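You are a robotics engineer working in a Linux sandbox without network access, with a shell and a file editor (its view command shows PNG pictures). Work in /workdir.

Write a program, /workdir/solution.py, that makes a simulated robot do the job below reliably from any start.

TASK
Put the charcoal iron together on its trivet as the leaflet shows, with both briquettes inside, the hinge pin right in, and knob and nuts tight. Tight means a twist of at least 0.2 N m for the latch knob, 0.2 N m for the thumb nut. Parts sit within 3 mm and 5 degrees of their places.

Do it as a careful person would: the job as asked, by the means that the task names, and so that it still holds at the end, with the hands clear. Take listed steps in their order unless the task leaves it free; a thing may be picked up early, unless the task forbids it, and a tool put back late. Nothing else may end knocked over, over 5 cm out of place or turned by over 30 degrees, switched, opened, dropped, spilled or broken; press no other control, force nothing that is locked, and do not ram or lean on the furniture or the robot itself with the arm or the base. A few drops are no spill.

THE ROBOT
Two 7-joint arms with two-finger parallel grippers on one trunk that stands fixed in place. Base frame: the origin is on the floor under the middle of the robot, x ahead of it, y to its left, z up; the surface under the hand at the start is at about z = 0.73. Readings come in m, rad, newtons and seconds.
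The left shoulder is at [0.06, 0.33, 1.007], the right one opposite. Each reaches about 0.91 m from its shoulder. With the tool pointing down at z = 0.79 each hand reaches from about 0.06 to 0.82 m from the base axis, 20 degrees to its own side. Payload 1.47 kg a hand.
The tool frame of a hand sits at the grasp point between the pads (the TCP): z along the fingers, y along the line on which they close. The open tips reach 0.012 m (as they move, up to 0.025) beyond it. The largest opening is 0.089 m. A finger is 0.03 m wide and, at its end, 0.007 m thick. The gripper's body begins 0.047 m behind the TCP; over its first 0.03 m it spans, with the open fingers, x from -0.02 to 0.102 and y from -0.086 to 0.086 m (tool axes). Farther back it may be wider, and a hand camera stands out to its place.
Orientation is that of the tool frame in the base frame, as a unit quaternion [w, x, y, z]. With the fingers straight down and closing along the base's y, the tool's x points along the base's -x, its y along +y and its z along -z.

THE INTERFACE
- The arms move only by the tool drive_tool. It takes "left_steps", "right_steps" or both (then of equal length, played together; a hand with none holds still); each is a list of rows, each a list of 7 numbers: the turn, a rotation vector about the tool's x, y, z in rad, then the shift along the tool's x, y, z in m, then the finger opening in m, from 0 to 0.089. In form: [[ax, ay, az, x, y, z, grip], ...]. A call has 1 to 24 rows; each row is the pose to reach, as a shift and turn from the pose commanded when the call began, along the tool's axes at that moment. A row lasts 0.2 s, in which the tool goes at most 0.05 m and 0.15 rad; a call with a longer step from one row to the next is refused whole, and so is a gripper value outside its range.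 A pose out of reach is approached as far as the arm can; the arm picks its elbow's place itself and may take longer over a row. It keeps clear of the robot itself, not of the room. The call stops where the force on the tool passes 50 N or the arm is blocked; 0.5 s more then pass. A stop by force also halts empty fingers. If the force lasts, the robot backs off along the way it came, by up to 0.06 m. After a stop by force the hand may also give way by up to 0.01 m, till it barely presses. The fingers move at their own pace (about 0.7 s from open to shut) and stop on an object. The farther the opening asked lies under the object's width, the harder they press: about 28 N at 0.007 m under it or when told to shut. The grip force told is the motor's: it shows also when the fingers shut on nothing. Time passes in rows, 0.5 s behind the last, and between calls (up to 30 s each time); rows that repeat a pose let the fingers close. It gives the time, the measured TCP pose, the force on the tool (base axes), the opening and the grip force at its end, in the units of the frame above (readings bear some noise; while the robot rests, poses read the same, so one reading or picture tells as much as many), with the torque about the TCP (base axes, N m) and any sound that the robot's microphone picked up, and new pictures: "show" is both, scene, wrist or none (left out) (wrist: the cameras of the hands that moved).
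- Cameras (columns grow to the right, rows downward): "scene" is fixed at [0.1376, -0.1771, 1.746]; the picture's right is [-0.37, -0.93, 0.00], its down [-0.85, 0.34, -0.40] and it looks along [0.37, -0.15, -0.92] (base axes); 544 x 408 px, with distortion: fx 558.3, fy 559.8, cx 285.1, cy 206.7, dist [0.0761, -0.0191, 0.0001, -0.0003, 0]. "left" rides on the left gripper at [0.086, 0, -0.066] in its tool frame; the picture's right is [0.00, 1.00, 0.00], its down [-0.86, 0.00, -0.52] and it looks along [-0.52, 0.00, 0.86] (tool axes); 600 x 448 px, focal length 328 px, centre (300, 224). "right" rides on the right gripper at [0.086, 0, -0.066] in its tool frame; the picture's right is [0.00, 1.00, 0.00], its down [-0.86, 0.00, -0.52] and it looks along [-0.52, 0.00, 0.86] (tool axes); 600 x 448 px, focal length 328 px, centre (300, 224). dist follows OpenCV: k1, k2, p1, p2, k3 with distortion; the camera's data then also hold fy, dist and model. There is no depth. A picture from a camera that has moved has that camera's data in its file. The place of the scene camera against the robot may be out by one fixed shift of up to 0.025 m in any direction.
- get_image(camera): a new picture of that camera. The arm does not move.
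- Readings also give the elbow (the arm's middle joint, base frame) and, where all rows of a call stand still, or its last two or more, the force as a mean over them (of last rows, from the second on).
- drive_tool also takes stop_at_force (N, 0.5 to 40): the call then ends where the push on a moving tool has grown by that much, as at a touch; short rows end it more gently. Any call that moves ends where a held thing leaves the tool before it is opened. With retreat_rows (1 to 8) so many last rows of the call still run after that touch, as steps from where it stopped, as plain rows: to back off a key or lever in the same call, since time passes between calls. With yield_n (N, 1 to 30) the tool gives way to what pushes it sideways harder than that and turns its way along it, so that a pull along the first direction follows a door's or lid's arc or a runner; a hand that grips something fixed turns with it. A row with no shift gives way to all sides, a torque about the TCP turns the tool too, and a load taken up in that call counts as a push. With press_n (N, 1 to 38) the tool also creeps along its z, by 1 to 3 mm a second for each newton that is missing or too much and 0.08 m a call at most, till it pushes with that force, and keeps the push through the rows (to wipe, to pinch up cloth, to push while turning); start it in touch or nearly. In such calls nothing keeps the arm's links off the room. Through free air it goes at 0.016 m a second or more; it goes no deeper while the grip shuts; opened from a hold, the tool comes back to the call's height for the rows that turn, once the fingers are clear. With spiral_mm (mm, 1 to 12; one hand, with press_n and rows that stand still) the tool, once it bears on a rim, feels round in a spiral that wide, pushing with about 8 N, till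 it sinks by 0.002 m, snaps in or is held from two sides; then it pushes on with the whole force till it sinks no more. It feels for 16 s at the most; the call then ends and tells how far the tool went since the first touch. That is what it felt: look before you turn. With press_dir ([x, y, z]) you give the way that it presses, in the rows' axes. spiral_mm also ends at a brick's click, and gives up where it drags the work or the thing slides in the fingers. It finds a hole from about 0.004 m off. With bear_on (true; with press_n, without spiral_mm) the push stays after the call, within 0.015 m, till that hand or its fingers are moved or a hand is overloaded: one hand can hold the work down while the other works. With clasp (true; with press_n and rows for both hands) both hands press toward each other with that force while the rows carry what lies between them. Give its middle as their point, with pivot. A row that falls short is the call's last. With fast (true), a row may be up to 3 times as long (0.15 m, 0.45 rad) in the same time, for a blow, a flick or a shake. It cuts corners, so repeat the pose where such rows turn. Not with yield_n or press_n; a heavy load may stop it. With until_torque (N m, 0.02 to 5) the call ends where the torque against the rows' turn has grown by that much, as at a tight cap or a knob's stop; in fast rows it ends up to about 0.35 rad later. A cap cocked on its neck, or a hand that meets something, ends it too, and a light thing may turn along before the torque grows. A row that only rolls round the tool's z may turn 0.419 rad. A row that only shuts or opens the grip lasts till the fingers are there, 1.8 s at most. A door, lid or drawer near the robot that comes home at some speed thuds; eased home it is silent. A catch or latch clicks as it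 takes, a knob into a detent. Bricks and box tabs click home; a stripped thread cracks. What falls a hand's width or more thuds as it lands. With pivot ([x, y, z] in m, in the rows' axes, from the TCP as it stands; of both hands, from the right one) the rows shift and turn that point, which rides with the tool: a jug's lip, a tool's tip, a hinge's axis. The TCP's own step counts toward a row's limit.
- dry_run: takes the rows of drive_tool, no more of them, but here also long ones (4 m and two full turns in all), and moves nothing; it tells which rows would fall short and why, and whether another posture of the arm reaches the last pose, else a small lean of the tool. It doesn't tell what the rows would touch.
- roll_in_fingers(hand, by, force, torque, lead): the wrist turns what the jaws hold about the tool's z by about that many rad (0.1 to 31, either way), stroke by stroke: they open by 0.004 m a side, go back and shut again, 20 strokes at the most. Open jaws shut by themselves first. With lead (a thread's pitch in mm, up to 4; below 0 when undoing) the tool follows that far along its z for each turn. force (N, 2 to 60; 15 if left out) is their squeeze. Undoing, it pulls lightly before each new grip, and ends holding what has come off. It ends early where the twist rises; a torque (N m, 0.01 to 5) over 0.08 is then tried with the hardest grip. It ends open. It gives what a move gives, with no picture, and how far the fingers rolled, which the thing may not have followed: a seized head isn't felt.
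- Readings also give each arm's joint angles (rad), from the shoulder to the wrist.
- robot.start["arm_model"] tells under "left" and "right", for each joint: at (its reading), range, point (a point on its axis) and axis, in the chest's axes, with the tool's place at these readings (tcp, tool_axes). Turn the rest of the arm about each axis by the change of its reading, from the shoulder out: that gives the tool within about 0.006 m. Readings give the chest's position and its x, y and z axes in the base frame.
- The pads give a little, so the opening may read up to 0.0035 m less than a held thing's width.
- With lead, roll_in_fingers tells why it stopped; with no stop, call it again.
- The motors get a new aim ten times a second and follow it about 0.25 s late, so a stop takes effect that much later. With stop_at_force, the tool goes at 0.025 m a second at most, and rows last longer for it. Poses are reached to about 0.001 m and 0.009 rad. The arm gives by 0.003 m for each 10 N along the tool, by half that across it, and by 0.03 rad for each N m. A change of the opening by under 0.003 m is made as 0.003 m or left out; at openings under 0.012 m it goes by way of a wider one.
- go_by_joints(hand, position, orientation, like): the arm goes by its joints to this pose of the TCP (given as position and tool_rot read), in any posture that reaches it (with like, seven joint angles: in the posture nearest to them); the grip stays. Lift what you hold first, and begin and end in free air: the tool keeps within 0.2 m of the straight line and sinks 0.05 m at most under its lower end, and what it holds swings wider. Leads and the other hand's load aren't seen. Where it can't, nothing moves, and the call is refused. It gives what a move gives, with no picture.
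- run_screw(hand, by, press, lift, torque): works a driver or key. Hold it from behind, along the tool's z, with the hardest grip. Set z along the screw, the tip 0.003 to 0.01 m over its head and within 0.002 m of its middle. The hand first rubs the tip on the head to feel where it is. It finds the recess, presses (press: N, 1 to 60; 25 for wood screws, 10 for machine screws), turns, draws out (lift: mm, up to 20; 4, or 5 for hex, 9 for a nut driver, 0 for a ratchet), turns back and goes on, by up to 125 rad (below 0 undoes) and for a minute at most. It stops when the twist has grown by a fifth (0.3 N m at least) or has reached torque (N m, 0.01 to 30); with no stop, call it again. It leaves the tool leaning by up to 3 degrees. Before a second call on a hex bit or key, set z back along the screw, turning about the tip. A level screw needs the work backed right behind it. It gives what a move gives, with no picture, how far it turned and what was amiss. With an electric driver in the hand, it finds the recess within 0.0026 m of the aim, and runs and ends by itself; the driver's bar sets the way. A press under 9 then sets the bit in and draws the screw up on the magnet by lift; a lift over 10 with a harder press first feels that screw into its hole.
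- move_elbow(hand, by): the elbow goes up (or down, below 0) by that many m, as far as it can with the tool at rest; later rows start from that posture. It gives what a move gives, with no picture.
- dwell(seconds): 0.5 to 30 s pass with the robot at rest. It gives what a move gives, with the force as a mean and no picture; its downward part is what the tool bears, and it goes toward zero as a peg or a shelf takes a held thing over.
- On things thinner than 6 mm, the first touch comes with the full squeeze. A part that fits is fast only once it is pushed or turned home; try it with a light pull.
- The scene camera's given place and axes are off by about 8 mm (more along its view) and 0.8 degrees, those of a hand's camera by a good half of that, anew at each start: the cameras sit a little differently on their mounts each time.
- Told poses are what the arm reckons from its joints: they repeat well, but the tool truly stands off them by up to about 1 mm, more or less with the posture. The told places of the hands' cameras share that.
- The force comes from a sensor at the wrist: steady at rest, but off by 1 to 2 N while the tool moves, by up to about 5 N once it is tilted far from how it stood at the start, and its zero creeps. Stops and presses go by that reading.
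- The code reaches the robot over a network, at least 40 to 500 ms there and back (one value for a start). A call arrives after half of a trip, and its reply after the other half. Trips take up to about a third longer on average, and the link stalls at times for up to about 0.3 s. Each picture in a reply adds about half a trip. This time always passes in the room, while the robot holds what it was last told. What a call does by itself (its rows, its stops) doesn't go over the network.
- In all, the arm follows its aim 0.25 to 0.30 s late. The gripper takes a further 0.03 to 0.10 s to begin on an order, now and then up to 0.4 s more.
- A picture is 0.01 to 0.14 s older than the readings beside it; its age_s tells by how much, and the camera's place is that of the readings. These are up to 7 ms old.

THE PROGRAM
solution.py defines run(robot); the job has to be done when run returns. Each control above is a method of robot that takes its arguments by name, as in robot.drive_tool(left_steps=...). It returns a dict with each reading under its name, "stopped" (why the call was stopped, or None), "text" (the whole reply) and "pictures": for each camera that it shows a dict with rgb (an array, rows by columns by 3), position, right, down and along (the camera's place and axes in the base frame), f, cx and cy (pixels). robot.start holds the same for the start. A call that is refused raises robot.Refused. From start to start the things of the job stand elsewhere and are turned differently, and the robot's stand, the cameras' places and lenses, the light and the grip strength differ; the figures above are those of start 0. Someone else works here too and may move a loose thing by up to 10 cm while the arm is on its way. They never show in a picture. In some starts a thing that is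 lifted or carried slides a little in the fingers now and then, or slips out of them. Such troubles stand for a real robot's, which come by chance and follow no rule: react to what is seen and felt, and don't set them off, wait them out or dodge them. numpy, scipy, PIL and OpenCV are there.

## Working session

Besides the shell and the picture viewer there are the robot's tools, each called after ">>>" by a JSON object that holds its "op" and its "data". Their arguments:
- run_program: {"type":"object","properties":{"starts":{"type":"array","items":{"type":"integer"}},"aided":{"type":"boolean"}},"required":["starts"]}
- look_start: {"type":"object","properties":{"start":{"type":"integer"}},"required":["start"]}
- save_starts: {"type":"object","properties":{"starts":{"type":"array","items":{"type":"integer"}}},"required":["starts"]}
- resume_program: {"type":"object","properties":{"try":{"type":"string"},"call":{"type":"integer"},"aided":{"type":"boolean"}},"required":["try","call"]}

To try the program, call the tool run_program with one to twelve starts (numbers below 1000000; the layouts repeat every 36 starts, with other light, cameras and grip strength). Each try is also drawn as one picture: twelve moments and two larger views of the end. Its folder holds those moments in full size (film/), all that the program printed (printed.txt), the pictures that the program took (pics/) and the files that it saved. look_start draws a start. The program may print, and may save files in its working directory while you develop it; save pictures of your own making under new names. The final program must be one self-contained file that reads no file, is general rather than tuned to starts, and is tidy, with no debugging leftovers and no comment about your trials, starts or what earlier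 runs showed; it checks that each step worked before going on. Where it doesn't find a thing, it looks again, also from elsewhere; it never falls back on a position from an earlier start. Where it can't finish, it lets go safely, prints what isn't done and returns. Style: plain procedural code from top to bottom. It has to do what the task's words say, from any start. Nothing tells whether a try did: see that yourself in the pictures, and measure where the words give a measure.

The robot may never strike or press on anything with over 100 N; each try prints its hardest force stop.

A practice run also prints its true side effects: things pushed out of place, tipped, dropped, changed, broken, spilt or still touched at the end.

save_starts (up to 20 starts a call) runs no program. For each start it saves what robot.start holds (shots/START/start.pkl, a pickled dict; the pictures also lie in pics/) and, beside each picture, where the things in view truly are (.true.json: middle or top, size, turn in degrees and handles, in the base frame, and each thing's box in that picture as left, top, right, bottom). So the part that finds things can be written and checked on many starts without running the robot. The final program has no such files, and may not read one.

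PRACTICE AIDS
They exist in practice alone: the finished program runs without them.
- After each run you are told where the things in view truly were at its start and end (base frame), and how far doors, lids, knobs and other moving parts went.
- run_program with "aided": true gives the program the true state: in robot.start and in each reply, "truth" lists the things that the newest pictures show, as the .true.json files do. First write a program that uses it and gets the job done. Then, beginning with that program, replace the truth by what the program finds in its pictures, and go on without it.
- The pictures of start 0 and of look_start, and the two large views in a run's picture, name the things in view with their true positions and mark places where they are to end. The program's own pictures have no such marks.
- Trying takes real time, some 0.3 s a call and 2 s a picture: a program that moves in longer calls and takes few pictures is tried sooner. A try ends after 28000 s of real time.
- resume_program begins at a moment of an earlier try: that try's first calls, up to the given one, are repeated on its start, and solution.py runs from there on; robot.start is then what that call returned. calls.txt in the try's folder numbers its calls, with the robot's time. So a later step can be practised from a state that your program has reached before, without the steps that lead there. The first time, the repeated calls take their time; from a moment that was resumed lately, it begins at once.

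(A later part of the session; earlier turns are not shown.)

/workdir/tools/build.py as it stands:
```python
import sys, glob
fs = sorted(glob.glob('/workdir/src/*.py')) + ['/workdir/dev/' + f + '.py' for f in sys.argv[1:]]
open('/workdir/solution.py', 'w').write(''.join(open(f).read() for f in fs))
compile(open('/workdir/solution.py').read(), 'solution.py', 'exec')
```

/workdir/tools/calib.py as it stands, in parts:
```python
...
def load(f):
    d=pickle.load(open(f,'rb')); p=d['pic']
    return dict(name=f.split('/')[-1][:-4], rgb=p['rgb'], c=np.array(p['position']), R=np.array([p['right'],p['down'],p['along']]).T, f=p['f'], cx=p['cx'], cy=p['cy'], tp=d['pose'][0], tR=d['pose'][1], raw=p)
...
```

>>> {"op": "run_program", "data": {"starts": [740,776,812]}}

```text
start 740: the program ran to its end; ended at 1514 s after 782 calls; force stops 0; side effects: none; picture: runs/069_start740/film.png
truly, at the start (base frame, m): fire grate middle [0.676, 0.001, 0.754], turned -179.0 degrees; charcoal briquette middle [0.445, -0.011, 0.748], turned 140.0 degrees; charcoal briquette middle [0.512, -0.127, 0.748], turned 32.0 degrees; iron lid middle [0.763, -0.214, 0.783], turned 84.0 degrees; hinge pin middle [0.637, -0.52, 0.746], turned -90.0 degrees; handle pillar middle [0.511, -0.431, 0.738], turned 94.0 degrees; handle pillar middle [0.491, -0.223, 0.758], turned 1.0 degrees; wooden handle middle [0.465, -0.398, 0.743], turned -108.0 degrees; latch knob middle [0.518, -0.566, 0.745], turned 23.0 degrees; thumb nut middle [0.803, -0.38, 0.737], turned -140.0 degrees; thumb nut middle [0.599, -0.467, 0.745], turned 121.0 degrees; charcoal iron body middle [0.61, -0.243, 0.791], turned -90.0 degrees
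truly, at the end (base frame, m): fire grate middle [0.61, -0.236, 0.783], turned -91.0 degrees; charcoal briquette middle [0.609, -0.269, 0.788], turned 89.0 degrees; charcoal briquette middle [0.609, -0.187, 0.788], turned 29.0 degrees; iron lid middle [0.61, -0.243, 0.866], turned -90.0 degrees; hinge pin middle [0.602, -0.144, 0.822], turned -90.0 degrees; handle pillar middle [0.61, -0.28, 0.852], turned -81.0 degrees; handle pillar middle [0.611, -0.18, 0.852], turned -24.0 degrees; wooden handle middle [0.611, -0.23, 0.893], turned 89.0 degrees; latch knob middle [0.609, -0.326, 0.839], turned -130.0 degrees; thumb nut middle [0.61, -0.28, 0.913], turned -105.0 degrees; thumb nut middle [0.611, -0.18, 0.913], turned 177.0 degrees; charcoal iron body middle [0.61, -0.243, 0.791], turned -90.0 degrees; leaflet middle [0.955, -0.175, 0.863], turned -90.0 degrees; crank middle [0.472, 0.18, 0.741], turned 0.0 degrees; lower roller middle [0.554, 0.475, 0.759], turned 180.0 degrees; wing nut middle [0.585, 0.23, 0.749], turned -90.0 degrees
briquette: it isn't where it was
done

start 776: the program ran to its end; ended at 1420 s after 766 calls; force stops 0; side effects: none; picture: runs/069_start776/film.png
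truly, at the start (base frame, m): fire grate middle [0.676, 0.001, 0.754], turned -179.0 degrees; charcoal briquette middle [0.445, -0.011, 0.748], turned 140.0 degrees; charcoal briquette middle [0.512, -0.127, 0.748], turned 32.0 degrees; iron lid middle [0.763, -0.214, 0.783], turned 84.0 degrees; hinge pin middle [0.637, -0.52, 0.746], turned -90.0 degrees; handle pillar middle [0.511, -0.431, 0.738], turned 94.0 degrees; handle pillar middle [0.491, -0.223, 0.758], turned 1.0 degrees; wooden handle middle [0.465, -0.398, 0.743], turned -108.0 degrees; latch knob middle [0.518, -0.566, 0.745], turned 23.0 degrees; thumb nut middle [0.803, -0.38, 0.737], turned -140.0 degrees; thumb nut middle [0.599, -0.467, 0.745], turned 121.0 degrees; charcoal iron body middle [0.61, -0.243, 0.791], turned -90.0 degrees; pressure screw middle [0.655, 0.115, 0.767], turned -90.0 degrees; wing nut middle [0.585, 0.145, 0.749], turned -90.0 degrees; crank middle [0.472, 0.18, 0.741], turned 0.0 degrees; spacer tube middle [0.73, 0.1, 0.764], turned -90.0 degrees
truly, at the end (base frame, m): fire grate middle [0.61, -0.236, 0.783], turned -91.0 degrees; charcoal briquette middle [0.61, -0.269, 0.788], turned 89.0 degrees; charcoal briquette middle [0.611, -0.187, 0.788], turned 29.0 degrees; iron lid middle [0.61, -0.243, 0.866], turned -90.0 degrees; hinge pin middle [0.602, -0.144, 0.822], turned -91.0 degrees; handle pillar middle [0.61, -0.279, 0.852], turned 143.0 degrees; handle pillar middle [0.611, -0.179, 0.852], turned -22.0 degrees; wooden handle middle [0.611, -0.23, 0.893], turned 90.0 degrees; latch knob middle [0.609, -0.326, 0.839], turned -129.0 degrees; thumb nut middle [0.61, -0.28, 0.913], turned -98.0 degrees; thumb nut middle [0.611, -0.18, 0.913], turned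 -174.0 degrees; charcoal iron body middle [0.61, -0.243, 0.791], turned -90.0 degrees; upper roller middle [0.474, 0.49, 0.759], turned 180.0 degrees; leaflet middle [0.955, -0.175, 0.863], turned -90.0 degrees; crank middle [0.472, 0.18, 0.741], turned 0.0 degrees; lower roller middle [0.554, 0.475, 0.759], turned 180.0 degrees
done

start 812: the program ran to its end; ended at 1705 s after 775 calls; force stops 0; side effects: none; picture: runs/069_start812/film.png
truly, at the start (base frame, m): fire grate middle [0.676, 0.001, 0.754], turned -179.0 degrees; charcoal briquette middle [0.445, -0.011, 0.748], turned 140.0 degrees; charcoal briquette middle [0.512, -0.127, 0.748], turned 32.0 degrees; iron lid middle [0.763, -0.214, 0.783], turned 84.0 degrees; hinge pin middle [0.637, -0.52, 0.746], turned -90.0 degrees; handle pillar middle [0.511, -0.431, 0.738], turned 94.0 degrees; handle pillar middle [0.491, -0.223, 0.758], turned 1.0 degrees; wooden handle middle [0.465, -0.398, 0.743], turned -108.0 degrees; latch knob middle [0.518, -0.566, 0.745], turned 23.0 degrees; thumb nut middle [0.803, -0.38, 0.737], turned -140.0 degrees; thumb nut middle [0.599, -0.467, 0.745], turned 121.0 degrees; charcoal iron body middle [0.61, -0.243, 0.791], turned -90.0 degrees; pressure screw middle [0.655, 0.115, 0.767], turned -90.0 degrees; wing nut middle [0.585, 0.145, 0.749], turned -90.0 degrees; crank middle [0.472, 0.18, 0.741], turned 0.0 degrees; spacer tube middle [0.73, 0.1, 0.764], turned -90.0 degrees
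truly, at the end (base frame, m): fire grate middle [0.61, -0.235, 0.783], turned -91.0 degrees; charcoal briquette middle [0.609, -0.268, 0.788], turned 90.0 degrees; charcoal briquette middle [0.61, -0.187, 0.788], turned 30.0 degrees; iron lid middle [0.61, -0.243, 0.866], turned -91.0 degrees; handle pillar middle [0.609, -0.28, 0.852], turned 170.0 degrees; handle pillar middle [0.611, -0.18, 0.852], turned -22.0 degrees; wooden handle middle [0.611, -0.229, 0.893], turned 89.0 degrees; latch knob middle [0.609, -0.326, 0.839], turned -133.0 degrees; thumb nut middle [0.611, -0.18, 0.913], turned -96.0 degrees; thumb nut middle [0.61, -0.28, 0.913], turned 176.0 degrees; charcoal iron body middle [0.609, -0.243, 0.791], turned -90.0 degrees; leaflet middle [0.955, -0.175, 0.863], turned -90.0 degrees; crank middle [0.472, 0.18, 0.741], turned 0.0 degrees; wing nut middle [0.585, 0.23, 0.749], turned -90.0 degrees
grate: it slipped out of the fingers
nut: it isn't where it was
done
```

```bash
cd /workdir && python3 tools/build.py && cp solution.py tmp/final_070.py && md5sum solution.py && for s in 740 776 812; do echo == $s; grep -A9 '==== 7' runs/069_start$s/trace.txt | cut -c1-150; grep -E 'turn_home|SETBACK|STOPPED|ASTRAY' runs/069_start$s/trace.txt | cut -c1-200; done; grep -A12 '==== 4' runs/069_start812/trace.txt | cut -c1-150;  grep -B8 '==== 5' runs/069_start812/trace.txt | cut -c1-150; cat tools/sheet.py
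```

```text
753a44a9069d0daa718c4b21293a478c  solution.py
== 740
 444   853 carry_out ==== 7 pillar
 444   853 plan_grip -> pillar tool [ 524.2 -428.6  756.2] y182.3 t3.2 w34 hold [-40.   0.  17.] lean -90.0 side -0.0
 447   865 sight -> [ 483.9 -431.6  738.5] y-176.0 t90.1 s0.55 
 450   868 sight -> [ 483.9 -431.9  738.8] y-176.0 t90.2 s0.47 
 452   875 sight -> [ 484.  -431.7  738.6] y-176.1 t90.0 s0.54 
 456   883 pick_up -> w16.4 hold [-40.2   0.   17.3] lean -90.0 side 0.0
 457   884 measure_hold -> [-39.5  -0.   17.8] lean -89.4 side 0.0 s0.83 
 457   884 set_down start
 464   903 feel -> 6.0 F [-0.5  1.2  0.9]
 465   904 let_go F [-0.9  1.1  0.1] T 0.01
 105   238 sight SETBACK it isn't where it was
 406   782 turn_home -> yaw 50 rest 0.00: 0.22 0.17 0.15 0.15
 410   788 turn_home -> yaw 92 rest 0.00: 0.22 0.17 0.15 0.15 0.35
 517  1015 ASTRAY [ 0.6 -0.  -4.2] [-0.2 -0.   0.2] [  8.2  20.4  -3.3 104.8   1.3  54.4   4.8]
 518  1017 ASTRAY [ 0.5 -0.  -4.2] [-0.2 -0.   0.2] [  8.2  20.4  -3.3 104.7   1.3  54.6   4.9]
 519  1018 ASTRAY [0.  0.1 4.9] [0. 0. 0.] [  8.2  20.   -3.3 104.4   1.2  55.3   4.9]
 652  1260 turn_home -> yaw 163 rest 0.01: 0.19 0.26 0.21 0.18 0.22 0.16 0.12 0.11 0.03 0.11 0.16 0.28 0.29 0.27 0.25 0.14 0.17 0.12 0.07 0.12 0.17
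 779  1509 turn_home -> yaw 154 rest 0.02: 0.20 0.24 0.21 0.23 0.16 0.13 0.18 0.08 0.12 0.01 0.09 0.15 0.05 0.30 0.11 0.09 0.08 0.11 0.12 0.06 0.05
== 776
 434   799 carry_out ==== 7 pillar
 434   799 plan_grip -> pillar tool [ 525.3 -428.7  756. ] y179.3 t7.2 w34 hold [-40.   0.  17.] lean -90.0 side -0.0
 437   812 sight -> [ 483.5 -431.6  737.9] y132.7 t90.8 s0.56 
 440   815 sight -> [ 483.7 -432.6  738.6] y141.5 t91.1 s0.37 
 440   815 plan_grip -> pillar tool [ 494.1 -432.1  760.3] y4.4 t28.9 w34 hold [-28.8   0.   42. ] lean -60.0 side -0.0
 446   827 sight -> [ 483.5 -433.2  738.2] y136.5 t90.9 s0.41 
 449   831 sight -> [ 483.5 -433.1  738. ] y133.2 t90.8 s0.21 
 451   839 sight -> [ 483.4 -432.8  737.8] y130.7 t90.7 s0.20 
 455   846 pick_up -> w16.8 hold [-29.1   0.   41.9] lean -60.0 side -0.0
 456   847 measure_hold -> [-28.4  -0.   42.1] lean -60.1 side 0.1 s0.75 
 374   703 turn_home -> yaw 50 rest -0.02: 0.16 0.12 0.16 0.05
 388   722 turn_home -> yaw 62 rest -0.03: 0.16 0.12 0.16 0.05 0.26 0.23 0.19 0.14 0.14 0.12 0.05 -0.01 0.08 0.21 0.32
 615  1149 turn_home -> yaw 109 rest -0.05: 0.22 0.25 0.25 0.24
 635  1175 turn_home -> yaw 176 rest -0.05: 0.22 0.25 0.25 0.24 0.23 0.23 0.17 0.17 0.14 0.05 -0.02 0.15 0.18 0.30 0.28 0.24 0.07 0.07 0.14 0.07 -0.09
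 763  1416 turn_home -> yaw 166 rest -0.04: 0.12 0.26 0.22 0.25 0.23 0.25 0.19 0.14 0.17 0.14 0.08 0.05 0.13 0.12 0.29 0.17 0.20 0.16 0.20 0.09 0.06
== 812
 427   944 carry_out ==== 7 pillar
 427   944 plan_grip -> pillar tool [ 493.6 -432.1  761.2] y4.2 t28.1 w34 hold [-28.8   0.   42. ] lean -60.0 side -0.0
 430   954 sight -> [ 481.3 -434.3  738.7] y-175.9 t90.7 s0.40 
 433   959 sight -> [ 483.8 -433.2  736.5] y-176.2 t90.1 s0.30 
 435   966 sight -> [ 483.7 -433.3  736.7] y-175.8 t90.1 s0.19 
 439   974 pick_up -> w16.8 hold [-28.4   0.   42. ] lean -60.0 side -0.0
 440   975 measure_hold -> [-28.1  -0.1  41.8] lean -59.9 side 0.1 s0.67 
 440   975 set_down start
 447   996 feel -> 6.0 F [ 0.3 -0.2  0.6]
 448   998 let_go F [0.3 0.  0.2] T 0.09
  87   223 STOPPED stopped in row 10 (right hand): the held thing left the tool; the commanded pose is now the measured one lay_inside/hover/travel
 397   877 turn_home -> yaw 88 rest 0.00: 0.33
 453  1009 ASTRAY [-12.1  -5.9  56.3] [ 0.1  0.5 -0. ] [  30.8   57.4   44.1   29.1  134.1  -92.  -154.1]
 521  1163 sight SETBACK it isn't where it was
 666  1486 turn_home -> yaw 214 rest 0.01: 0.16 0.21 0.35
 772  1699 turn_home -> yaw 163 rest 0.01: 0.12 0.20 0.27 0.29 0.24 0.15 0.10 0.05 0.09 0.04 0.15 0.27 0.20 0.24 0.16 0.17 0.16 0.08 0.00 -0.05 0.08
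 207   489 carry_out ==== 4 pin
 207   489 plan_grip -> pin tool [ 601.7 -520.8  766.1] y179.7 t0.0 w34 hold [21.  -0.  21.5] lean 0.0 side -0.0
 209   495 sight -> [ 622.6 -520.4  744.5] y-0.1 t0.0 s0.74 
 211   498 sight -> [ 622.7 -520.4  744.4] y-0.3 t0.0 s0.83 
 213   503 sight -> [ 622.7 -520.4  744.5] y-0.3 t0.0 s1.02 
 217   512 pick_up -> w18.0 hold [21.2 -0.  21.3] lean 0.0 side 0.0
 218   513 measure_hold -> [21.3 -0.1 21.5] lean 0.0 side -0.0 s0.84 
 224   526 measure_hold -> [21.4 -0.1 21.4] lean -0.2 side -0.0 s0.72 
 224   526 sight_iron -> body [ 609.4 -155.9  745.6] y-90.3 t0.0 s0.74 
 227   532 sight_iron -> body [ 609.4 -155.9  745.7] y-90.4 t0.0 s0.69 
 227   532 measure_hold -> [21.5 -0.1 21.3] lean -0.3 side -0.0 s0.54 
 230   543 work_in -> short 0.0 calls 3 moved [30.6 -0.1  0.3]
 237   561 feel -> 4.4 F [-0.3 -0.9  0.1]
 218   513 measure_hold -> [21.3 -0.1 21.5] lean 0.0 side -0.0 s0.84 
 224   526 measure_hold -> [21.4 -0.1 21.4] lean -0.2 side -0.0 s0.72 
 224   526 sight_iron -> body [ 609.4 -155.9  745.6] y-90.3 t0.0 s0.74 
 227   532 sight_iron -> body [ 609.4 -155.9  745.7] y-90.4 t0.0 s0.69 
 227   532 measure_hold -> [21.5 -0.1 21.3] lean -0.3 side -0.0 s0.54 
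 230   543 work_in -> short 0.0 calls 3 moved [30.6 -0.1  0.3]
 237   561 feel -> 4.4 F [-0.3 -0.9  0.1]
 239   565 feel -> 4.4 F [-0.7 -0.7 -0.2]
 240   566 carry_out ==== 5 knob
import sys
from PIL import Image, ImageDraw
items=[a.split(':') for a in sys.argv[1:]]
cells=[(r,int(n)) for r,ns in items for n in ns.split(',')]
W,H=400,299
cols=min(4,len(cells))
im=Image.new('RGB',(W*cols,H*((len(cells)+cols-1)//cols)))
for k,(r,n) in enumerate(cells):
    p=Image.open(f'runs/{r}/pics/{n:03d}_right.png').convert('RGB').resize((W,H))
    ImageDraw.Draw(p).text((4,4),f'{r} pic {n}',fill=(255,255,0))
    im.paste(p,((k%cols)*W,(k//cols)*H))
im.save('tmp/sheet.png')
```

View /workdir/runs/069_start812/film.png

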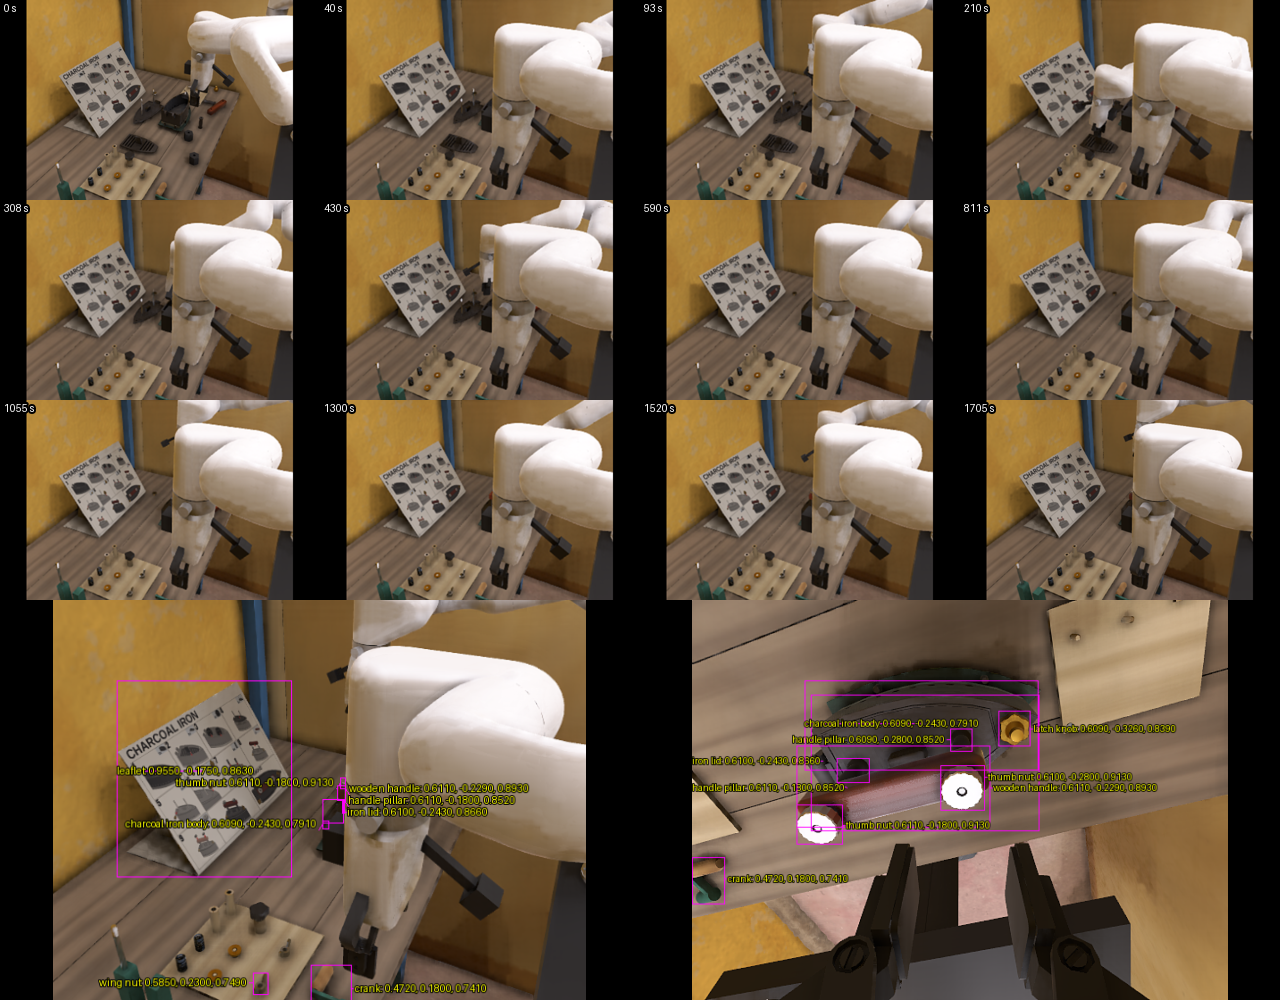

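```bash
cd /workdir && sed -n '446,466p' runs/069_start812/moves.txt | cut -c1-330; awk '$1>=447 && $1<=480' runs/069_start812/trace.txt | cut -c1-170; echo; awk '$1>=505 && $1<=530' runs/069_start740/trace.txt | cut -c1-170; sed -n '513,522p' runs/069_start740/moves.txt | cut -c1-300
```

```text
446 994.7 fetch/set_down/feel/move 20 [529.7 -29.5 774.1] y180.1 t59.7 F [ 0.4 -0.3  0.4] T [-0.08, 0.01, 0.06] w16.8 28.2 el-250/559 j116,87,-63,118,132,6,-33 stopped in row 16 (right hand): the force on the tool changed by as much as was asked; the commanded pose now lies on the row's line, as far along as the tool got
447 996.2 fetch/set_down/feel/move 8 [529.6 -29.5 774.1] y180.1 t59.7 F [ 0.3 -0.2  0.6] T [-0.05, 0.0, 0.09] w16.8 27.6 el-250/559 j116,87,-63,118,132,6,-33 stopped in row 3 (right hand): the force on the tool changed by as much as was asked; the commanded pose now lies on the row's line, as far along as the tool got
448 997.5 fetch/set_down/shift/move 2 [529.7 -29.5 774.1] y180.1 t59.7 F [0.3 0.  0.2] T [-0.05, 0.04, 0.09] w16.8 28.5 el-250/559 j116,87,-63,118,132,6,-33 
449 999.2 fetch/set_down/let_go/set_grip 3 [529.6 -30.1 775. ] y180.1 t59.7 F [ 0.4 -0.2  0.3] T [-0.07, 0.09, 0.06] w34.0 0.2 el-250/559 j116,87,-63,118,131,6,-33 
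450 1001.7 fetch/set_down/let_go/back_off/move 4 [490.6 -30.  796.9] y180.1 t59.7 F [ 0.4 -0.4  0.4] T [-0.05, 0.11, 0.09] w34.0 0.0 el-233/551 j117,73,-63,119,157,-3,-69 
451 1004.7 fetch/approach/travel 5 [502.1 -16.7 855.6] y186.7 t42.1 F [ 0.4 -0.9  0.2] T [0.01, 0.07, 0.11] w34.0 0.0 el-89/468 j83,34,-34,109,135,-24,-92 
452 1006.6 fetch/approach/travel 5 [519.6   5.3 882.7] y203.5 t11.8 F [ 0.5 -0.6  0.2] T [0.04, 0.07, 0.02] w34.0 0.1 el18/421 j31,49,19,60,156,-66,-152 
453 1008.9 fetch/approach/travel/restore_posture/shift/move 7 [ 517.7    5.5 1002.1] y203.6 t12.4 F [-0.5 -0.4  0.5] T [0.01, -0.06, 0.02] w34.0 0.1 el5/442 j31,57,44,29,134,-92,-154 
454 1011.3 fetch/approach/travel/restore_posture/shift/move 7 [ 420.2 -129.6 1060.2] y203.7 t12.4 F [ 0.1  0.  -0.3] T [-0.04, 0.01, 0.01] w34.0 0.1 el32/298 j-12,11,54,92,162,-72,-159 
455 1017.0 fetch/approach/travel/restore_posture 0 [ 419.7 -130.1 1060.1] y179.8 t0.1 F [ 0.3 -0.4  0. ] T [0.02, 0.04, 0.0] w34.0 0.0 el-3/269 j26,-13,2,115,1,78,29 
456 1019.5 fetch/approach/travel 7 [477.9 -51.1 975. ] y196.6 t0.2 F [-0.1 -0.6  0.3] T [0.06, -0.03, 0.01] w34.0 0.0 el3/318 j29,6,5,108,-1,66,18 
457 1021.4 fetch/approach/travel 5 [526.7  14.8 905.5] y210.1 t0.3 F [-0.2 -0.2  0.4] T [0.0, -0.05, 0.01] w34.0 0.1 el11/365 j30,24,7,96,-4,60,9 
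458 1022.5 fetch/approach/take_view 1 [526.5  13.9 905. ] y210.0 t0.3 F [ 0.  -0.3 -0.1] T [0.0, -0.01, 0.01] w34.0 0.1 el11/364 j30,24,7,96,-3,60,9 
459 1024.5 fetch/approach/travel 4 [550.2 -30.5 879.6] y210.5 t0.2 F [-0.3 -0.1 -0.3] T [-0.03, -0.05, 0.0] w34.0 0.1 el10/355 j26,25,6,98,-3,57,3 
460 1025.6 fetch/approach/take_view 1 [550.  -30.1 879.6] y210.5 t0.2 F [ 0.  -0.2 -0.1] T [-0.01, -0.01, 0.0] w34.0 0.1 el10/355 j26,25,6,98,-3,57,3 
461 1031.2 fetch/approach/feel/move 12 [549.6 -30.1 829.5] y210.5 t0.2 F [-0.1 -0.5  0. ] T [0.03, -0.03, 0.01] w34.0 0.0 el7/366 j28,29,4,101,-2,50,3 
462 1032.3 fetch/approach/take_view 1 [549.6 -30.1 829.8] y210.5 t0.2 F [ 0.1 -0.6 -0.2] T [0.05, 0.0, 0.01] w34.0 0.0 el7/366 j28,29,4,101,-2,50,3 
463 1034.0 fetch/approach/move 2 [550.2 -29.9 821.2] y210.5 t0.2 F [ 0.  -0.4  0.1] T [0.02, -0.01, 0.01] w34.0 0.2 el6/368 j28,30,4,102,-2,49,3 
464 1037.3 fetch/approach/feel/move 12 [550.1 -29.5 789.6] y210.5 t0.2 F [-0.2 -0.4 -0.2] T [0.02, -0.04, 0.01] w34.0 0.1 el7/374 j28,33,3,102,-3,45,3 
465 1039.2 fetch/pick_up/set_grip 3 [550.  -29.5 789.7] y210.5 t0.2 F [ 0.  -0.4  0. ] T [0.02, -0.04, 0.01] w17.5 28.0 el7/374 j28,33,3,102,-3,45,3 
466 1041.3 fetch/pick_up/feel/move 6 [549.9 -28.6 809.5] y210.5 t0.2 F [ 0.1 -0.2 -1. ] T [0.0, 0.01, 0.0] w17.5 28.5 el8/370 j28,31,4,102,-3,48,3 
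 447   996 feel -> 6.0 F [ 0.3 -0.2  0.6]
 448   998 let_go F [0.3 0.  0.2] T 0.09
 450  1002 plan_grip -> pillar tool [551.3 -29.7 789.7] y210.0 t0.0 w34 hold [ 0. -0. 61.] lean 0.0 side -0.0
 453  1009 ASTRAY [-12.1  -5.9  56.3] [ 0.1  0.5 -0. ] [  30.8   57.4   44.1   29.1  134.1  -92.  -154.1]
 455  1017 RESTORED [ 26.4 -13.1   2.4 115.3   0.6  77.8  28.8]
 458  1022 sight -> [550.2 -29.5 728.6] y0.5 t0.0 s0.86 
 460  1026 sight -> [550.2 -29.6 728.5] y0.7 t0.0 s0.87 
 460  1026 reconsider -> [550.2 -29.6 728.5] y0.7 t0.0 s0.88 
 462  1032 sight -> [550.3 -29.2 728.7] y0.6 t0.0 s0.89 
 466  1041 pick_up -> w17.5 hold [ 0.3  0.  60.9] lean 0.0 side 0.0
 467  1042 measure_hold -> [ 0.6 -0.1 60.9] lean -0.2 side 0.1 s0.89 
 472  1053 measure_hold -> [ 0.5 -0.1 60.9] lean -0.2 side 0.1 s0.92 
 472  1053 sight_iron -> lid [ 610.9 -155.9  811.7] y-90.9 t0.0 s0.52 
 475  1058 sight_iron -> lid [ 611.  -155.9  811.6] y-90.9 t0.0 s0.52 
 475  1058 measure_hold -> [ 0.5 -0.  60.9] lean -0.3 side 0.1 s0.97 
 478  1066 work_in -> short 0.0 calls 3 moved [ 0.2 -0.2 -8. ]

 508   993 measure_hold -> [-0.5  0.1 60.3] lean -0.4 side -0.1 s0.95 
 508   993 sight_iron -> lid [ 611.  -155.   812.7] y-90.3 t0.0 s0.54 
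 511   997 sight_iron -> lid [ 611.  -154.9  812.6] y-90.3 t0.0 s0.57 
 511   997 measure_hold -> [-0.6  0.1 60.5] lean -0.4 side -0.1 s0.93 
 514  1005 work_in -> short 0.0 calls 3 moved [-0.1  0.1 -8.1]
 517  1015 ASTRAY [ 0.6 -0.  -4.2] [-0.2 -0.   0.2] [  8.2  20.4  -3.3 104.8   1.3  54.4   4.8]
 517  1015 work_in -> short 0.0 calls 3 moved [  0.6   0.  -90.3]
 517  1015 lower -> -0.8
 517  1015 let_go F [-2.7  0.7  6.8] T 0.03
 518  1017 ASTRAY [ 0.5 -0.  -4.2] [-0.2 -0.   0.2] [  8.2  20.4  -3.3 104.7   1.3  54.6   4.9]
 519  1018 ASTRAY [0.  0.1 4.9] [0. 0. 0.] [  8.2  20.   -3.3 104.4   1.2  55.3   4.9]
 519  1018 carry_out ==== 8 handle
 519  1018 plan_grip -> handle tool [ 465.3 -398.3  760.2] y251.9 t0.0 w36 hold [ 0.  -0.  31.8] lean 0.0 side -0.0
 523  1025 sight -> [ 465.1 -398.2  728.7] y71.8 t0.0 s1.15 
 525  1028 sight -> [ 465.  -398.2  728.9] y71.8 t0.0 s1.02 
 527  1032 sight -> [ 465. -398.  729.] y71.9 t0.0 s0.89 
513 1003.2 slip_on/find_hole/work_in/move 20 [ 610.4 -279.9  974.1] y179.5 t0.4 F [-0.6  1.   0.4] T [-0.15, -0.08, 0.02] w17.5 25.2 el-4/290 j8,16,-4,96,1,68,5 
514 1004.6 slip_on/find_hole/work_in/move 2 [ 610.4 -279.8  973.5] y179.5 t0.4 F [-1.   0.8  0.3] T [-0.13, -0.16, 0.01] w17.5 24.6 el-4/290 j8,16,-4,96,1,68,5 
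515 1005.7 slip_on/lower/work_in/move 2 [ 610.5 -279.8  973.7] y179.5 t0.4 F [-1.   0.9  0.2] T [-0.14, -0.15, 0.01] w17.5 24.9 el-4/290 j8,16,-4,96,1,68,5 
516 1010.4 slip_on/lower/work_in/move 20 [ 610.6 -280.1  923. ] y179.5 t0.4 F [-0.8  1.3  0.5] T [-0.2, -0.13, 0.02] w17.5 24.6 el-4/291 j8,18,-3,102,1,60,5 
517 1014.9 slip_on/lower/work_in/move 19 [ 611.1 -279.9  883.3] y179.5 t0.4 F [-2.7  0.7  6.8] T [-0.16, -0.02, 0.03] w17.5 24.8 el-5/293 j8,20,-3,105,1,54,5 
518 1016.9 slip_on/let_go/set_grip 3 [ 611.  -279.9  883.3] y179.5 t0.4 F [-0.5  1.2  0.8] T [-0.2, -0.08, 0.02] w30.0 0.1 el-5/293 j8,20,-3,105,1,55,5 
519 1018.0 slip_on/let_go/back_off/move 2 [ 611.  -280.   888.4] y179.5 t0.4 F [-0.7  1.1  0.8] T [-0.18, -0.11, 0.01] w30.0 0.0 el-4/292 j8,20,-3,104,1,55,5 
520 1021.4 fetch/approach/travel 8 [ 545.9 -315.1  914.6] y203.8 t0.3 F [-0.6  1.1  1. ] T [-0.19, -0.08, 0.01] w35.9 0.0 el-2/278 j4,6,-3,118,1,55,-23 
521 1023.5 fetch/approach/travel 7 [ 435.2 -373.7  876. ] y245.3 t0.5 F [-0.8  0.8  0.9] T [-0.13, -0.11, 0.01] w35.9 0.0 el6/268 j0,-10,-7,144,-1,46,-71 
522 1024.4 fetch/approach/travel 1 [ 417.6 -382.5  875.1] y252.0 t0.1 F [-0.5  1.1  1.4] T [-0.17, -0.09, 0.01] w35.9 0.1 el10/266 j0,-13,-8,147,-3,46,-78 
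```

```bash
cd /workdir && cmp solution.py tmp/final_070.py && grep -c "dev hook" solution.py
```

```text
0
```

>>> {"op": "run_program", "data": {"starts": [924,925,926,927,928,929]}}

```text
start 924: the program ran to its end; ended at 1187 s after 623 calls; force stops 0; side effects: none; picture: runs/070_start924/film.png
truly, at the start (base frame, m): fire grate middle [0.423, -0.129, 0.754], turned -91.0 degrees; charcoal briquette middle [0.257, -0.049, 0.748], turned 15.0 degrees; charcoal briquette middle [0.281, -0.12, 0.748], turned 143.0 degrees; iron lid middle [0.562, -0.146, 0.783], turned -82.0 degrees; hinge pin middle [0.437, -0.62, 0.746], turned -90.0 degrees; handle pillar middle [0.294, -0.298, 0.758], turned -4.0 degrees; handle pillar middle [0.218, -0.466, 0.758], turned -142.0 degrees; wooden handle middle [0.526, -0.532, 0.743], turned 92.0 degrees; latch knob middle [0.444, -0.545, 0.753], turned -83.0 degrees; thumb nut middle [0.375, -0.502, 0.745], turned 62.0 degrees; thumb nut middle [0.388, -0.567, 0.745], turned -88.0 degrees; pressure screw middle [0.455, 0.015, 0.767], turned -90.0 degrees; spacer tube middle [0.53, 0.0, 0.764], turned -90.0 degrees; spacer tube middle [0.53, 0.05, 0.764], turned -90.0 degrees; thick washer middle [0.465, 0.085, 0.749], turned -90.0 degrees; wing nut middle [0.385, 0.045, 0.749], turned -90.0 degrees
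truly, at the end (base frame, m): fire grate middle [0.41, -0.335, 0.783], turned -90.0 degrees; iron lid middle [0.41, -0.343, 0.866], turned -90.0 degrees; hinge pin middle [0.402, -0.244, 0.822], turned -91.0 degrees; handle pillar middle [0.41, -0.381, 0.852], turned -56.0 degrees; handle pillar middle [0.41, -0.281, 0.852], turned -113.0 degrees; wooden handle middle [0.41, -0.331, 0.893], turned -90.0 degrees; latch knob middle [0.409, -0.426, 0.839], turned -71.0 degrees; thumb nut middle [0.41, -0.28, 0.913], turned -174.0 degrees; thumb nut middle [0.41, -0.38, 0.913], turned -6.0 degrees; charcoal iron body middle [0.409, -0.343, 0.791], turned -90.0 degrees; lower roller middle [0.354, 0.375, 0.759], turned 180.0 degrees; upper roller middle [0.274, 0.39, 0.759], turned 180.0 degrees; wing nut middle [0.385, 0.13, 0.749], turned -90.0 degrees; bearing block middle [0.33, 0.595, 0.761], turned -90.0 degrees; thick washer middle [0.465, 0.145, 0.749], turned -90.0 degrees; leaflet middle [0.751, -0.186, 0.863], turned -89.0 degrees
handle: it isn't where it was
done

start 925: the program ran to its end; ended at 2538 s after 1006 calls; force stops 0; side effects: none; picture: runs/070_start925/film.png
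truly, at the start (base frame, m): fire grate middle [0.557, -0.091, 0.754], turned -3.0 degrees; charcoal briquette middle [0.418, -0.041, 0.748], turned 34.0 degrees; charcoal briquette middle [0.389, -0.17, 0.748], turned 133.0 degrees; iron lid middle [0.657, -0.377, 0.783], turned 104.0 degrees; hinge pin middle [0.537, -0.57, 0.746], turned -90.0 degrees; handle pillar middle [0.375, -0.313, 0.758], turned 139.0 degrees; handle pillar middle [0.487, -0.62, 0.758], turned -74.0 degrees; wooden handle middle [0.341, -0.483, 0.743], turned -101.0 degrees; latch knob middle [0.411, -0.554, 0.741], turned 32.0 degrees; thumb nut middle [0.409, -0.413, 0.737], turned -36.0 degrees; thumb nut middle [0.413, -0.468, 0.737], turned 101.0 degrees; pressure screw middle [0.555, 0.065, 0.767], turned -90.0 degrees; charcoal iron body middle [0.51, -0.293, 0.791], turned -90.0 degrees; wing nut middle [0.485, 0.095, 0.749], turned -90.0 degrees; spacer tube middle [0.63, 0.05, 0.764], turned -90.0 degrees; crank middle [0.372, 0.13, 0.741], turned 0.0 degrees
truly, at the end (base frame, m): fire grate middle [0.51, -0.286, 0.783], turned -90.0 degrees; charcoal briquette middle [0.51, -0.319, 0.788], turned -30.0 degrees; charcoal briquette middle [0.51, -0.237, 0.788], turned 30.0 degrees; iron lid middle [0.51, -0.293, 0.866], turned -90.0 degrees; hinge pin middle [0.502, -0.194, 0.822], turned -90.0 degrees; handle pillar middle [0.375, -0.313, 0.758], turned 139.0 degrees; handle pillar middle [0.487, -0.62, 0.758], turned -74.0 degrees; latch knob middle [0.465, -0.111, 0.743], turned 90.0 degrees; thumb nut middle [0.409, -0.413, 0.737], turned -36.0 degrees; thumb nut middle [0.413, -0.468, 0.737], turned 101.0 degrees; crank middle [0.372, 0.13, 0.741], turned 0.0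 degrees; wing nut middle [0.485, 0.095, 0.749], turned -90.0 degrees; pressure screw middle [0.555, 0.065, 0.767], turned -90.0 degrees; wing nut middle [0.485, 0.18, 0.749], turned -90.0 degrees; upper roller middle [0.374, 0.44, 0.759], turned 180.0 degrees; thick washer middle [0.565, 0.135, 0.749], turned -90.0 degrees
grate: it isn't where it was
knob: it isn't where it was
knob: it isn't to be seen
knob: it isn't to be seen
knob: it isn't to be seen
knob: it isn't to be seen
knob: it isn't to be seen
knob: it isn't to be seen
knob: it isn't to be seen
knob: it isn't to be seen
knob: it isn't to be seen
knob: it isn't to be seen
knob: it isn't to be seen
not done: knob, pillar, pillar, handle, nut, nut

start 926: the program ran to its end; ended at 1445 s after 706 calls; force stops 0; side effects: none; picture: runs/070_start926/film.png
truly, at the start (base frame, m): fire grate middle [0.556, -0.182, 0.754], turned -94.0 degrees; charcoal briquette middle [0.419, -0.067, 0.748], turned 128.0 degrees; charcoal briquette middle [0.463, -0.194, 0.748], turned 109.0 degrees; iron lid middle [0.696, -0.33, 0.783], turned 96.0 degrees; hinge pin middle [0.588, -0.67, 0.746], turned -90.0 degrees; handle pillar middle [0.416, -0.361, 0.758], turned 81.0 degrees; handle pillar middle [0.363, -0.539, 0.758], turned 1.0 degrees; wooden handle middle [0.411, -0.564, 0.743], turned 98.0 degrees; latch knob middle [0.462, -0.699, 0.745], turned 40.0 degrees; thumb nut middle [0.535, -0.549, 0.745], turned 164.0 degrees; thumb nut middle [0.563, -0.6, 0.745], turned 164.0 degrees; pressure screw middle [0.605, -0.035, 0.767], turned -90.0 degrees; wing nut middle [0.535, -0.005, 0.749], turned -90.0 degrees; crank middle [0.422, 0.03, 0.741], turned 0.0 degrees; charcoal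 iron body middle [0.56, -0.393, 0.791], turned -90.0 degrees; wing nut middle [0.535, 0.08, 0.749], turned -90.0 degrees
truly, at the end (base frame, m): fire grate middle [0.56, -0.386, 0.783], turned -90.0 degrees; charcoal briquette middle [0.56, -0.337, 0.788], turned 90.0 degrees; charcoal briquette middle [0.56, -0.418, 0.788], turned 30.0 degrees; iron lid middle [0.56, -0.393, 0.866], turned -90.0 degrees; hinge pin middle [0.552, -0.294, 0.822], turned -90.0 degrees; handle pillar middle [0.56, -0.429, 0.852], turned 80.0 degrees; handle pillar middle [0.561, -0.33, 0.852], turned 35.0 degrees; wooden handle middle [0.561, -0.38, 0.893], turned 90.0 degrees; latch knob middle [0.559, -0.476, 0.839], turned -72.0 degrees; thumb nut middle [0.56, -0.43, 0.913], turned 175.0 degrees; thumb nut middle [0.561, -0.33, 0.913], turned -103.0 degrees; charcoal iron body middle [0.56, -0.393, 0.791], turned -90.0 degrees; upper roller middle [0.424, 0.34, 0.759], turned -180.0 degrees; lower roller middle [0.504, 0.326, 0.759], turned -180.0 degrees; leaflet middle [0.904, -0.313, 0.863], turned -91.0 degrees
grate: it isn't where it was
handle: it slipped out of the fingers
done

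start 927: the program ran to its end; ended at 1161 s after 630 calls; force stops 0; side effects: none; picture: runs/070_start927/film.png
truly, at the start (base frame, m): fire grate middle [0.546, -0.127, 0.754], turned 61.0 degrees; charcoal briquette middle [0.343, -0.267, 0.748], turned 168.0 degrees; charcoal briquette middle [0.43, -0.11, 0.748], turned 104.0 degrees; iron lid middle [0.624, -0.345, 0.783], turned -95.0 degrees; hinge pin middle [0.488, -0.62, 0.746], turned -90.0 degrees; handle pillar middle [0.48, -0.52, 0.766], turned 94.0 degrees; handle pillar middle [0.721, -0.545, 0.758], turned -128.0 degrees; wooden handle middle [0.344, -0.489, 0.743], turned 98.0 degrees; latch knob middle [0.418, -0.605, 0.753], turned -84.0 degrees; thumb nut middle [0.612, -0.501, 0.737], turned 22.0 degrees; thumb nut middle [0.486, -0.57, 0.745], turned 2.0 degrees; pressure screw middle [0.505, 0.015, 0.767], turned -90.0 degrees; spacer tube middle [0.58, 0.0, 0.764], turned -90.0 degrees; wing nut middle [0.435, 0.045, 0.749], turned -90.0 degrees; spacer tube middle [0.58, 0.05, 0.764], turned -90.0 degrees; thick washer middle [0.515, 0.085, 0.749], turned -90.0 degrees
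truly, at the end (base frame, m): fire grate middle [0.46, -0.335, 0.783], turned -91.0 degrees; charcoal briquette middle [0.461, -0.287, 0.788], turned 150.0 degrees; charcoal briquette middle [0.46, -0.369, 0.788], turned 30.0 degrees; iron lid middle [0.46, -0.343, 0.866], turned -91.0 degrees; hinge pin middle [0.453, -0.244, 0.822], turned -91.0 degrees; handle pillar middle [0.462, -0.281, 0.852], turned 112.0 degrees; handle pillar middle [0.46, -0.38, 0.852], turned 139.0 degrees; wooden handle middle [0.461, -0.331, 0.893], turned 89.0 degrees; latch knob middle [0.459, -0.426, 0.839], turned 170.0 degrees; thumb nut middle [0.461, -0.281, 0.913], turned 74.0 degrees; thumb nut middle [0.459, -0.381, 0.913], turned 26.0 degrees; charcoal iron body middle [0.46, -0.343, 0.791], turned -91.0 degrees; lower roller middle [0.404, 0.376, 0.759], turned -180.0 degrees; leaflet middle [0.819, -0.246, 0.863], turned -89.0 degrees; wing nut middle [0.435, 0.13, 0.749], turned -90.0 degrees; thick washer middle [0.515, 0.145, 0.749], turned -90.0 degrees
grate: it isn't where it was
done

start 928: the program ran to its end; ended at 1222 s after 661 calls; force stops 0; side effects: none; picture: runs/070_start928/film.png
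truly, at the start (base frame, m): fire grate middle [0.621, -0.129, 0.754], turned 48.0 degrees; charcoal briquette middle [0.355, -0.141, 0.748], turned -34.0 degrees; charcoal briquette middle [0.386, -0.221, 0.748], turned 111.0 degrees; iron lid middle [0.634, -0.35, 0.783], turned -92.0 degrees; hinge pin middle [0.537, -0.62, 0.746], turned -90.0 degrees; handle pillar middle [0.398, -0.518, 0.758], turned 136.0 degrees; handle pillar middle [0.718, -0.447, 0.758], turned 159.0 degrees; wooden handle middle [0.379, -0.35, 0.743], turned -105.0 degrees; latch knob middle [0.367, -0.591, 0.745], turned 18.0 degrees; thumb nut middle [0.495, -0.515, 0.745], turned -77.0 degrees; thumb nut middle [0.72, -0.59, 0.737], turned -179.0 degrees; pressure screw middle [0.555, 0.015, 0.767], turned -90.0 degrees; wing nut middle [0.485, 0.045, 0.749], turned -90.0 degrees; spacer tube middle [0.63, 0.0, 0.764], turned -90.0 degrees; crank middle [0.372, 0.08, 0.741], turned 0.0 degrees; thick washer middle [0.565, 0.085, 0.749], turned -90.0 degrees
truly, at the end (base frame, m): fire grate middle [0.509, -0.335, 0.783], turned -91.0 degrees; charcoal briquette middle [0.51, -0.287, 0.788], turned -90.0 degrees; charcoal briquette middle [0.509, -0.369, 0.788], turned 29.0 degrees; iron lid middle [0.509, -0.343, 0.866], turned -91.0 degrees; hinge pin middle [0.502, -0.244, 0.822], turned -90.0 degrees; handle pillar middle [0.511, -0.28, 0.852], turned 155.0 degrees; handle pillar middle [0.508, -0.38, 0.852], turned -113.0 degrees; wooden handle middle [0.509, -0.33, 0.893], turned 89.0 degrees; latch knob middle [0.509, -0.426, 0.839], turned -13.0 degrees; thumb nut middle [0.51, -0.28, 0.913], turned 56.0 degrees; thumb nut middle [0.509, -0.38, 0.913], turned 99.0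 degrees; charcoal iron body middle [0.509, -0.342, 0.791], turned -90.0 degrees; upper roller middle [0.374, 0.39, 0.759], turned 180.0 degrees; lower roller middle [0.454, 0.375, 0.759], turned 180.0 degrees; leaflet middle [0.859, -0.258, 0.863], turned -90.0 degrees; wing nut middle [0.485, 0.13, 0.749], turned -90.0 degrees
knob: it isn't where it was
done

start 929: the program ran to its end; ended at 1352 s after 657 calls; force stops 0; side effects: none; picture: runs/070_start929/film.png
truly, at the start (base frame, m): fire grate middle [0.516, -0.146, 0.754], turned 1.0 degrees; charcoal briquette middle [0.34, -0.17, 0.748], turned -60.0 degrees; charcoal briquette middle [0.456, -0.23, 0.748], turned -101.0 degrees; iron lid middle [0.659, -0.346, 0.783], turned -88.0 degrees; hinge pin middle [0.538, -0.67, 0.746], turned -90.0 degrees; handle pillar middle [0.516, -0.569, 0.766], turned -166.0 degrees; handle pillar middle [0.4, -0.575, 0.758], turned -75.0 degrees; wooden handle middle [0.363, -0.421, 0.743], turned -83.0 degrees; latch knob middle [0.438, -0.714, 0.745], turned 80.0 degrees; thumb nut middle [0.499, -0.619, 0.745], turned 63.0 degrees; thumb nut middle [0.443, -0.646, 0.741], turned 83.0 degrees; pressure screw middle [0.555, -0.035, 0.767], turned -90.0 degrees; wing nut middle [0.485, -0.005, 0.749], turned -90.0 degrees; spacer tube middle [0.63, -0.05, 0.764], turned -90.0 degrees; spacer tube middle [0.63, 0.0, 0.764], turned -90.0 degrees; thick washer middle [0.565, 0.035, 0.749], turned -90.0 degrees
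truly, at the end (base frame, m): fire grate middle [0.51, -0.386, 0.783], turned -90.0 degrees; charcoal briquette middle [0.51, -0.419, 0.788], turned -150.0 degrees; iron lid middle [0.51, -0.393, 0.866], turned -90.0 degrees; hinge pin middle [0.503, -0.294, 0.822], turned -90.0 degrees; handle pillar middle [0.509, -0.43, 0.852], turned -128.0 degrees; handle pillar middle [0.51, -0.329, 0.852], turned -39.0 degrees; wooden handle middle [0.51, -0.379, 0.893], turned -90.0 degrees; latch knob middle [0.509, -0.476, 0.839], turned -74.0 degrees; thumb nut middle [0.51, -0.33, 0.913], turned 143.0 degrees; thumb nut middle [0.509, -0.43, 0.913], turned 123.0 degrees; charcoal iron body middle [0.51, -0.393, 0.791], turned -90.0 degrees; upper roller middle [0.374, 0.34, 0.759], turned -180.0 degrees; lower roller middle [0.454, 0.326, 0.759], turned -180.0 degrees; leaflet middle [0.838, -0.295, 0.863], turned -94.0 degrees
done
```

```bash
cd /workdir; ls runs/070_start925/pics/*_right.png | wc -l; head -5 runs/070_start925/calls.txt | cut -c1-250; python3 - <<'E'
import json,glob,numpy as np,os
fs=sorted(glob.glob('/workdir/runs/070_start925/pics/*_right.json'))
for f in fs[48:100]:
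    d=json.load(open(f)); print(os.path.basename(f)[:4],np.round(np.array(d['position'])*1000).astype(int),np.round(d['along'],2),end=' | ')
print(d.keys())
E
grep -iE "knob" runs/045_start25/trace.txt | head -12 | cut -c1-180
```

```text
405
1 3.8 s drive_tool
2 7.5 s drive_tool
3 10.5 s drive_tool
4 11.3 s drive_tool
5 13.2 s drive_tool
102_ [ 497  -10 1070] [ 0. -0. -1.] | 1030 [ 445 -197 1061] [-0.15  0.   -0.99] | 1032 [ 545 -197 1068] [-0.  0. -1.] | 1034 [ 660 -196 1069] [-0. -0. -1.] | 1036 [ 660  -47 1069] [ 0.  0. -1.] | 1038 [ 545  -46 1068] [ 0.  0. -1.] | 1040 [ 444  -46 1061] [-0.15 -0.   -0.99] | 1044 [ 420 -426 1050] [-0.32 -0.   -0.95] | 1047 [ 503 -427 1068] [ 0. -0. -1.] | 1049 [ 615 -426 1069] [ 0. -0. -1.] | 104_ [ 607  -10 1069] [ 0. -0. -1.] | 1051 [ 614 -277 1069] [-0.  0. -1.] | 1053 [ 503 -278 1069] [-0.  0. -1.] | 1055 [ 420 -276 1051] [-0.32 -0.01 -0.95] | 1057 [ 420 -127 1051] [-0.32  0.   -0.95] | 1059 [ 503 -128 1068] [-0.  0. -1.] | 1061 [ 615 -128 1068] [-0.  0. -1.] | 1063 [ 615   24 1068] [-0. -0. -1.] | 1065 [ 503   23 1068] [ 0. -0. -1.] | 1067 [ 420   23 1051] [-0.32  0.01 -0.95] | 106_ [727 -58 959] [-0.51  0.02 -0.86] | 110_ [ 724 -108  935] [-0.51  0.02 -0.86] | 113_ [ 724 -108  885] [-0.51  0.02 -0.86] | 118_ [ 725 -108  864] [-0.52  0.02 -0.85] | 122_ [ 565 -364  959] [ 0.    0.52 -0.85] | 124_ [ 455 -364  959] [ 0.    0.52 -0.85] | 127_ [ 509 -364  947] [ 0.01  0.52 -0.85] | 141_ [420 -75 955] [-0.38 -0.34 -0.86] | 144_ [ 453 -110  930] [-0.38 -0.35 -0.86] | 146_ [ 453 -110  880] [-0.38 -0.35 -0.86] | 152_ [ 453 -112  859] [-0.38 -0.35 -0.86] | 155_ [ 505 -336  960] [-0.26  0.44 -0.86] | 157_ [ 600 -282  960] [-0.25  0.44 -0.86] | 160_ [ 553 -310  943] [-0.26  0.44 -0.86] | 171_ [501  13 954] [-0.52 -0.03 -0.86] | 174_ [504 -35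 930] [-0.51 -0.03 -0.86] | 176_ [504 -35 880] [-0.52 -0.03 -0.86] | 181_ [504 -35 859] [-0.52 -0.03 -0.86] | 185_ [ 600 -364  960] [-0.26  0.44 -0.86] | 187_ [ 505 -419  960] [-0.26  0.44 -0.86] | 190_ [ 552 -392  942] [-0.26  0.44 -0.86] | 200_ [ 728 -460  948] [-0.12  0.5  -0.86] | 203_ [ 680 -471  923] [-0.12  0.5  -0.86] | 205_ [ 680 -470  874] [-0.12  0.5  -0.86] | 211_ [ 680 -471  853] [-0.12  0.5  -0.86] | 218_ [ 510 -194  942] [ 0.   -0.52 -0.86] | 229_ [ 588 -520  948] [-0.51  0.01 -0.86] | 231_ [ 588 -569  924] [-0.51  0.   -0.86] | 233_ [ 588 -569  873] [-0.51  0.   -0.86] | 239_ [ 589 -568  853] [-0.52  0.   -0.86] | 245_ [ 498 -248  947] [-0.51  0.   -0.86] | 247_ [ 498 -137  947] [-0.51 -0.   -0.86] | dict_keys(['position', 'right', 'down', 'along', 'f', 'cx', 'cy', 'age_s'])
      knob [ 424.1 -552.3  747.7] y-21.6 t121.7 0.70
 187   397 carry_out ==== 5 knob
 187   397 plan_grip -> knob tool [ 414.4 -548.   764.5] y177.6 t34.8 w40 hold [-1.   0.  19.9] lean 90.0 side 0.0
 211   453 plan_grip -> knob tool [ 465.  -103.7  760.3] y179.9 t45.0 w40 hold [-3.9  0.  25. ] lean 45.0 side 0.0
 230   499 plan_grip -> knob tool [ 465.  -103.7  760.3] y180.0 t45.0 w40 hold [-3.9  0.  25. ] lean 45.0 side 0.0
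 236   510 plan_grip -> knob tool [ 458.  -102.9  762.7] y181.5 t55.1 w40 hold [-5.3  0.  30.1] lean 35.0 side 0.0
 258   564 plan_grip -> knob tool [ 469.1 -103.7  756.2] y180.0 t0.0 w40 hold [ 0.   0.  27.9] lean 0.0 side 0.0
 263   572 plan_grip -> knob tool [ 475.  -103.   756.4] y177.7 t0.0 w40 hold [ 0.   0.  27.9] lean 0.0 side 0.0
 284   622 withdraw -> FINAL grate [-1.1  0.7 -1. ] dy-0.2 truetilt 0 lid [-1.1  0.6 -1. ] dy-0.2 truetilt 0 pin [-0.8  0.1 -0.7] dy-0.2 truetilt 91 briquette [-0.9  0.1 -1. ] dy-0
```

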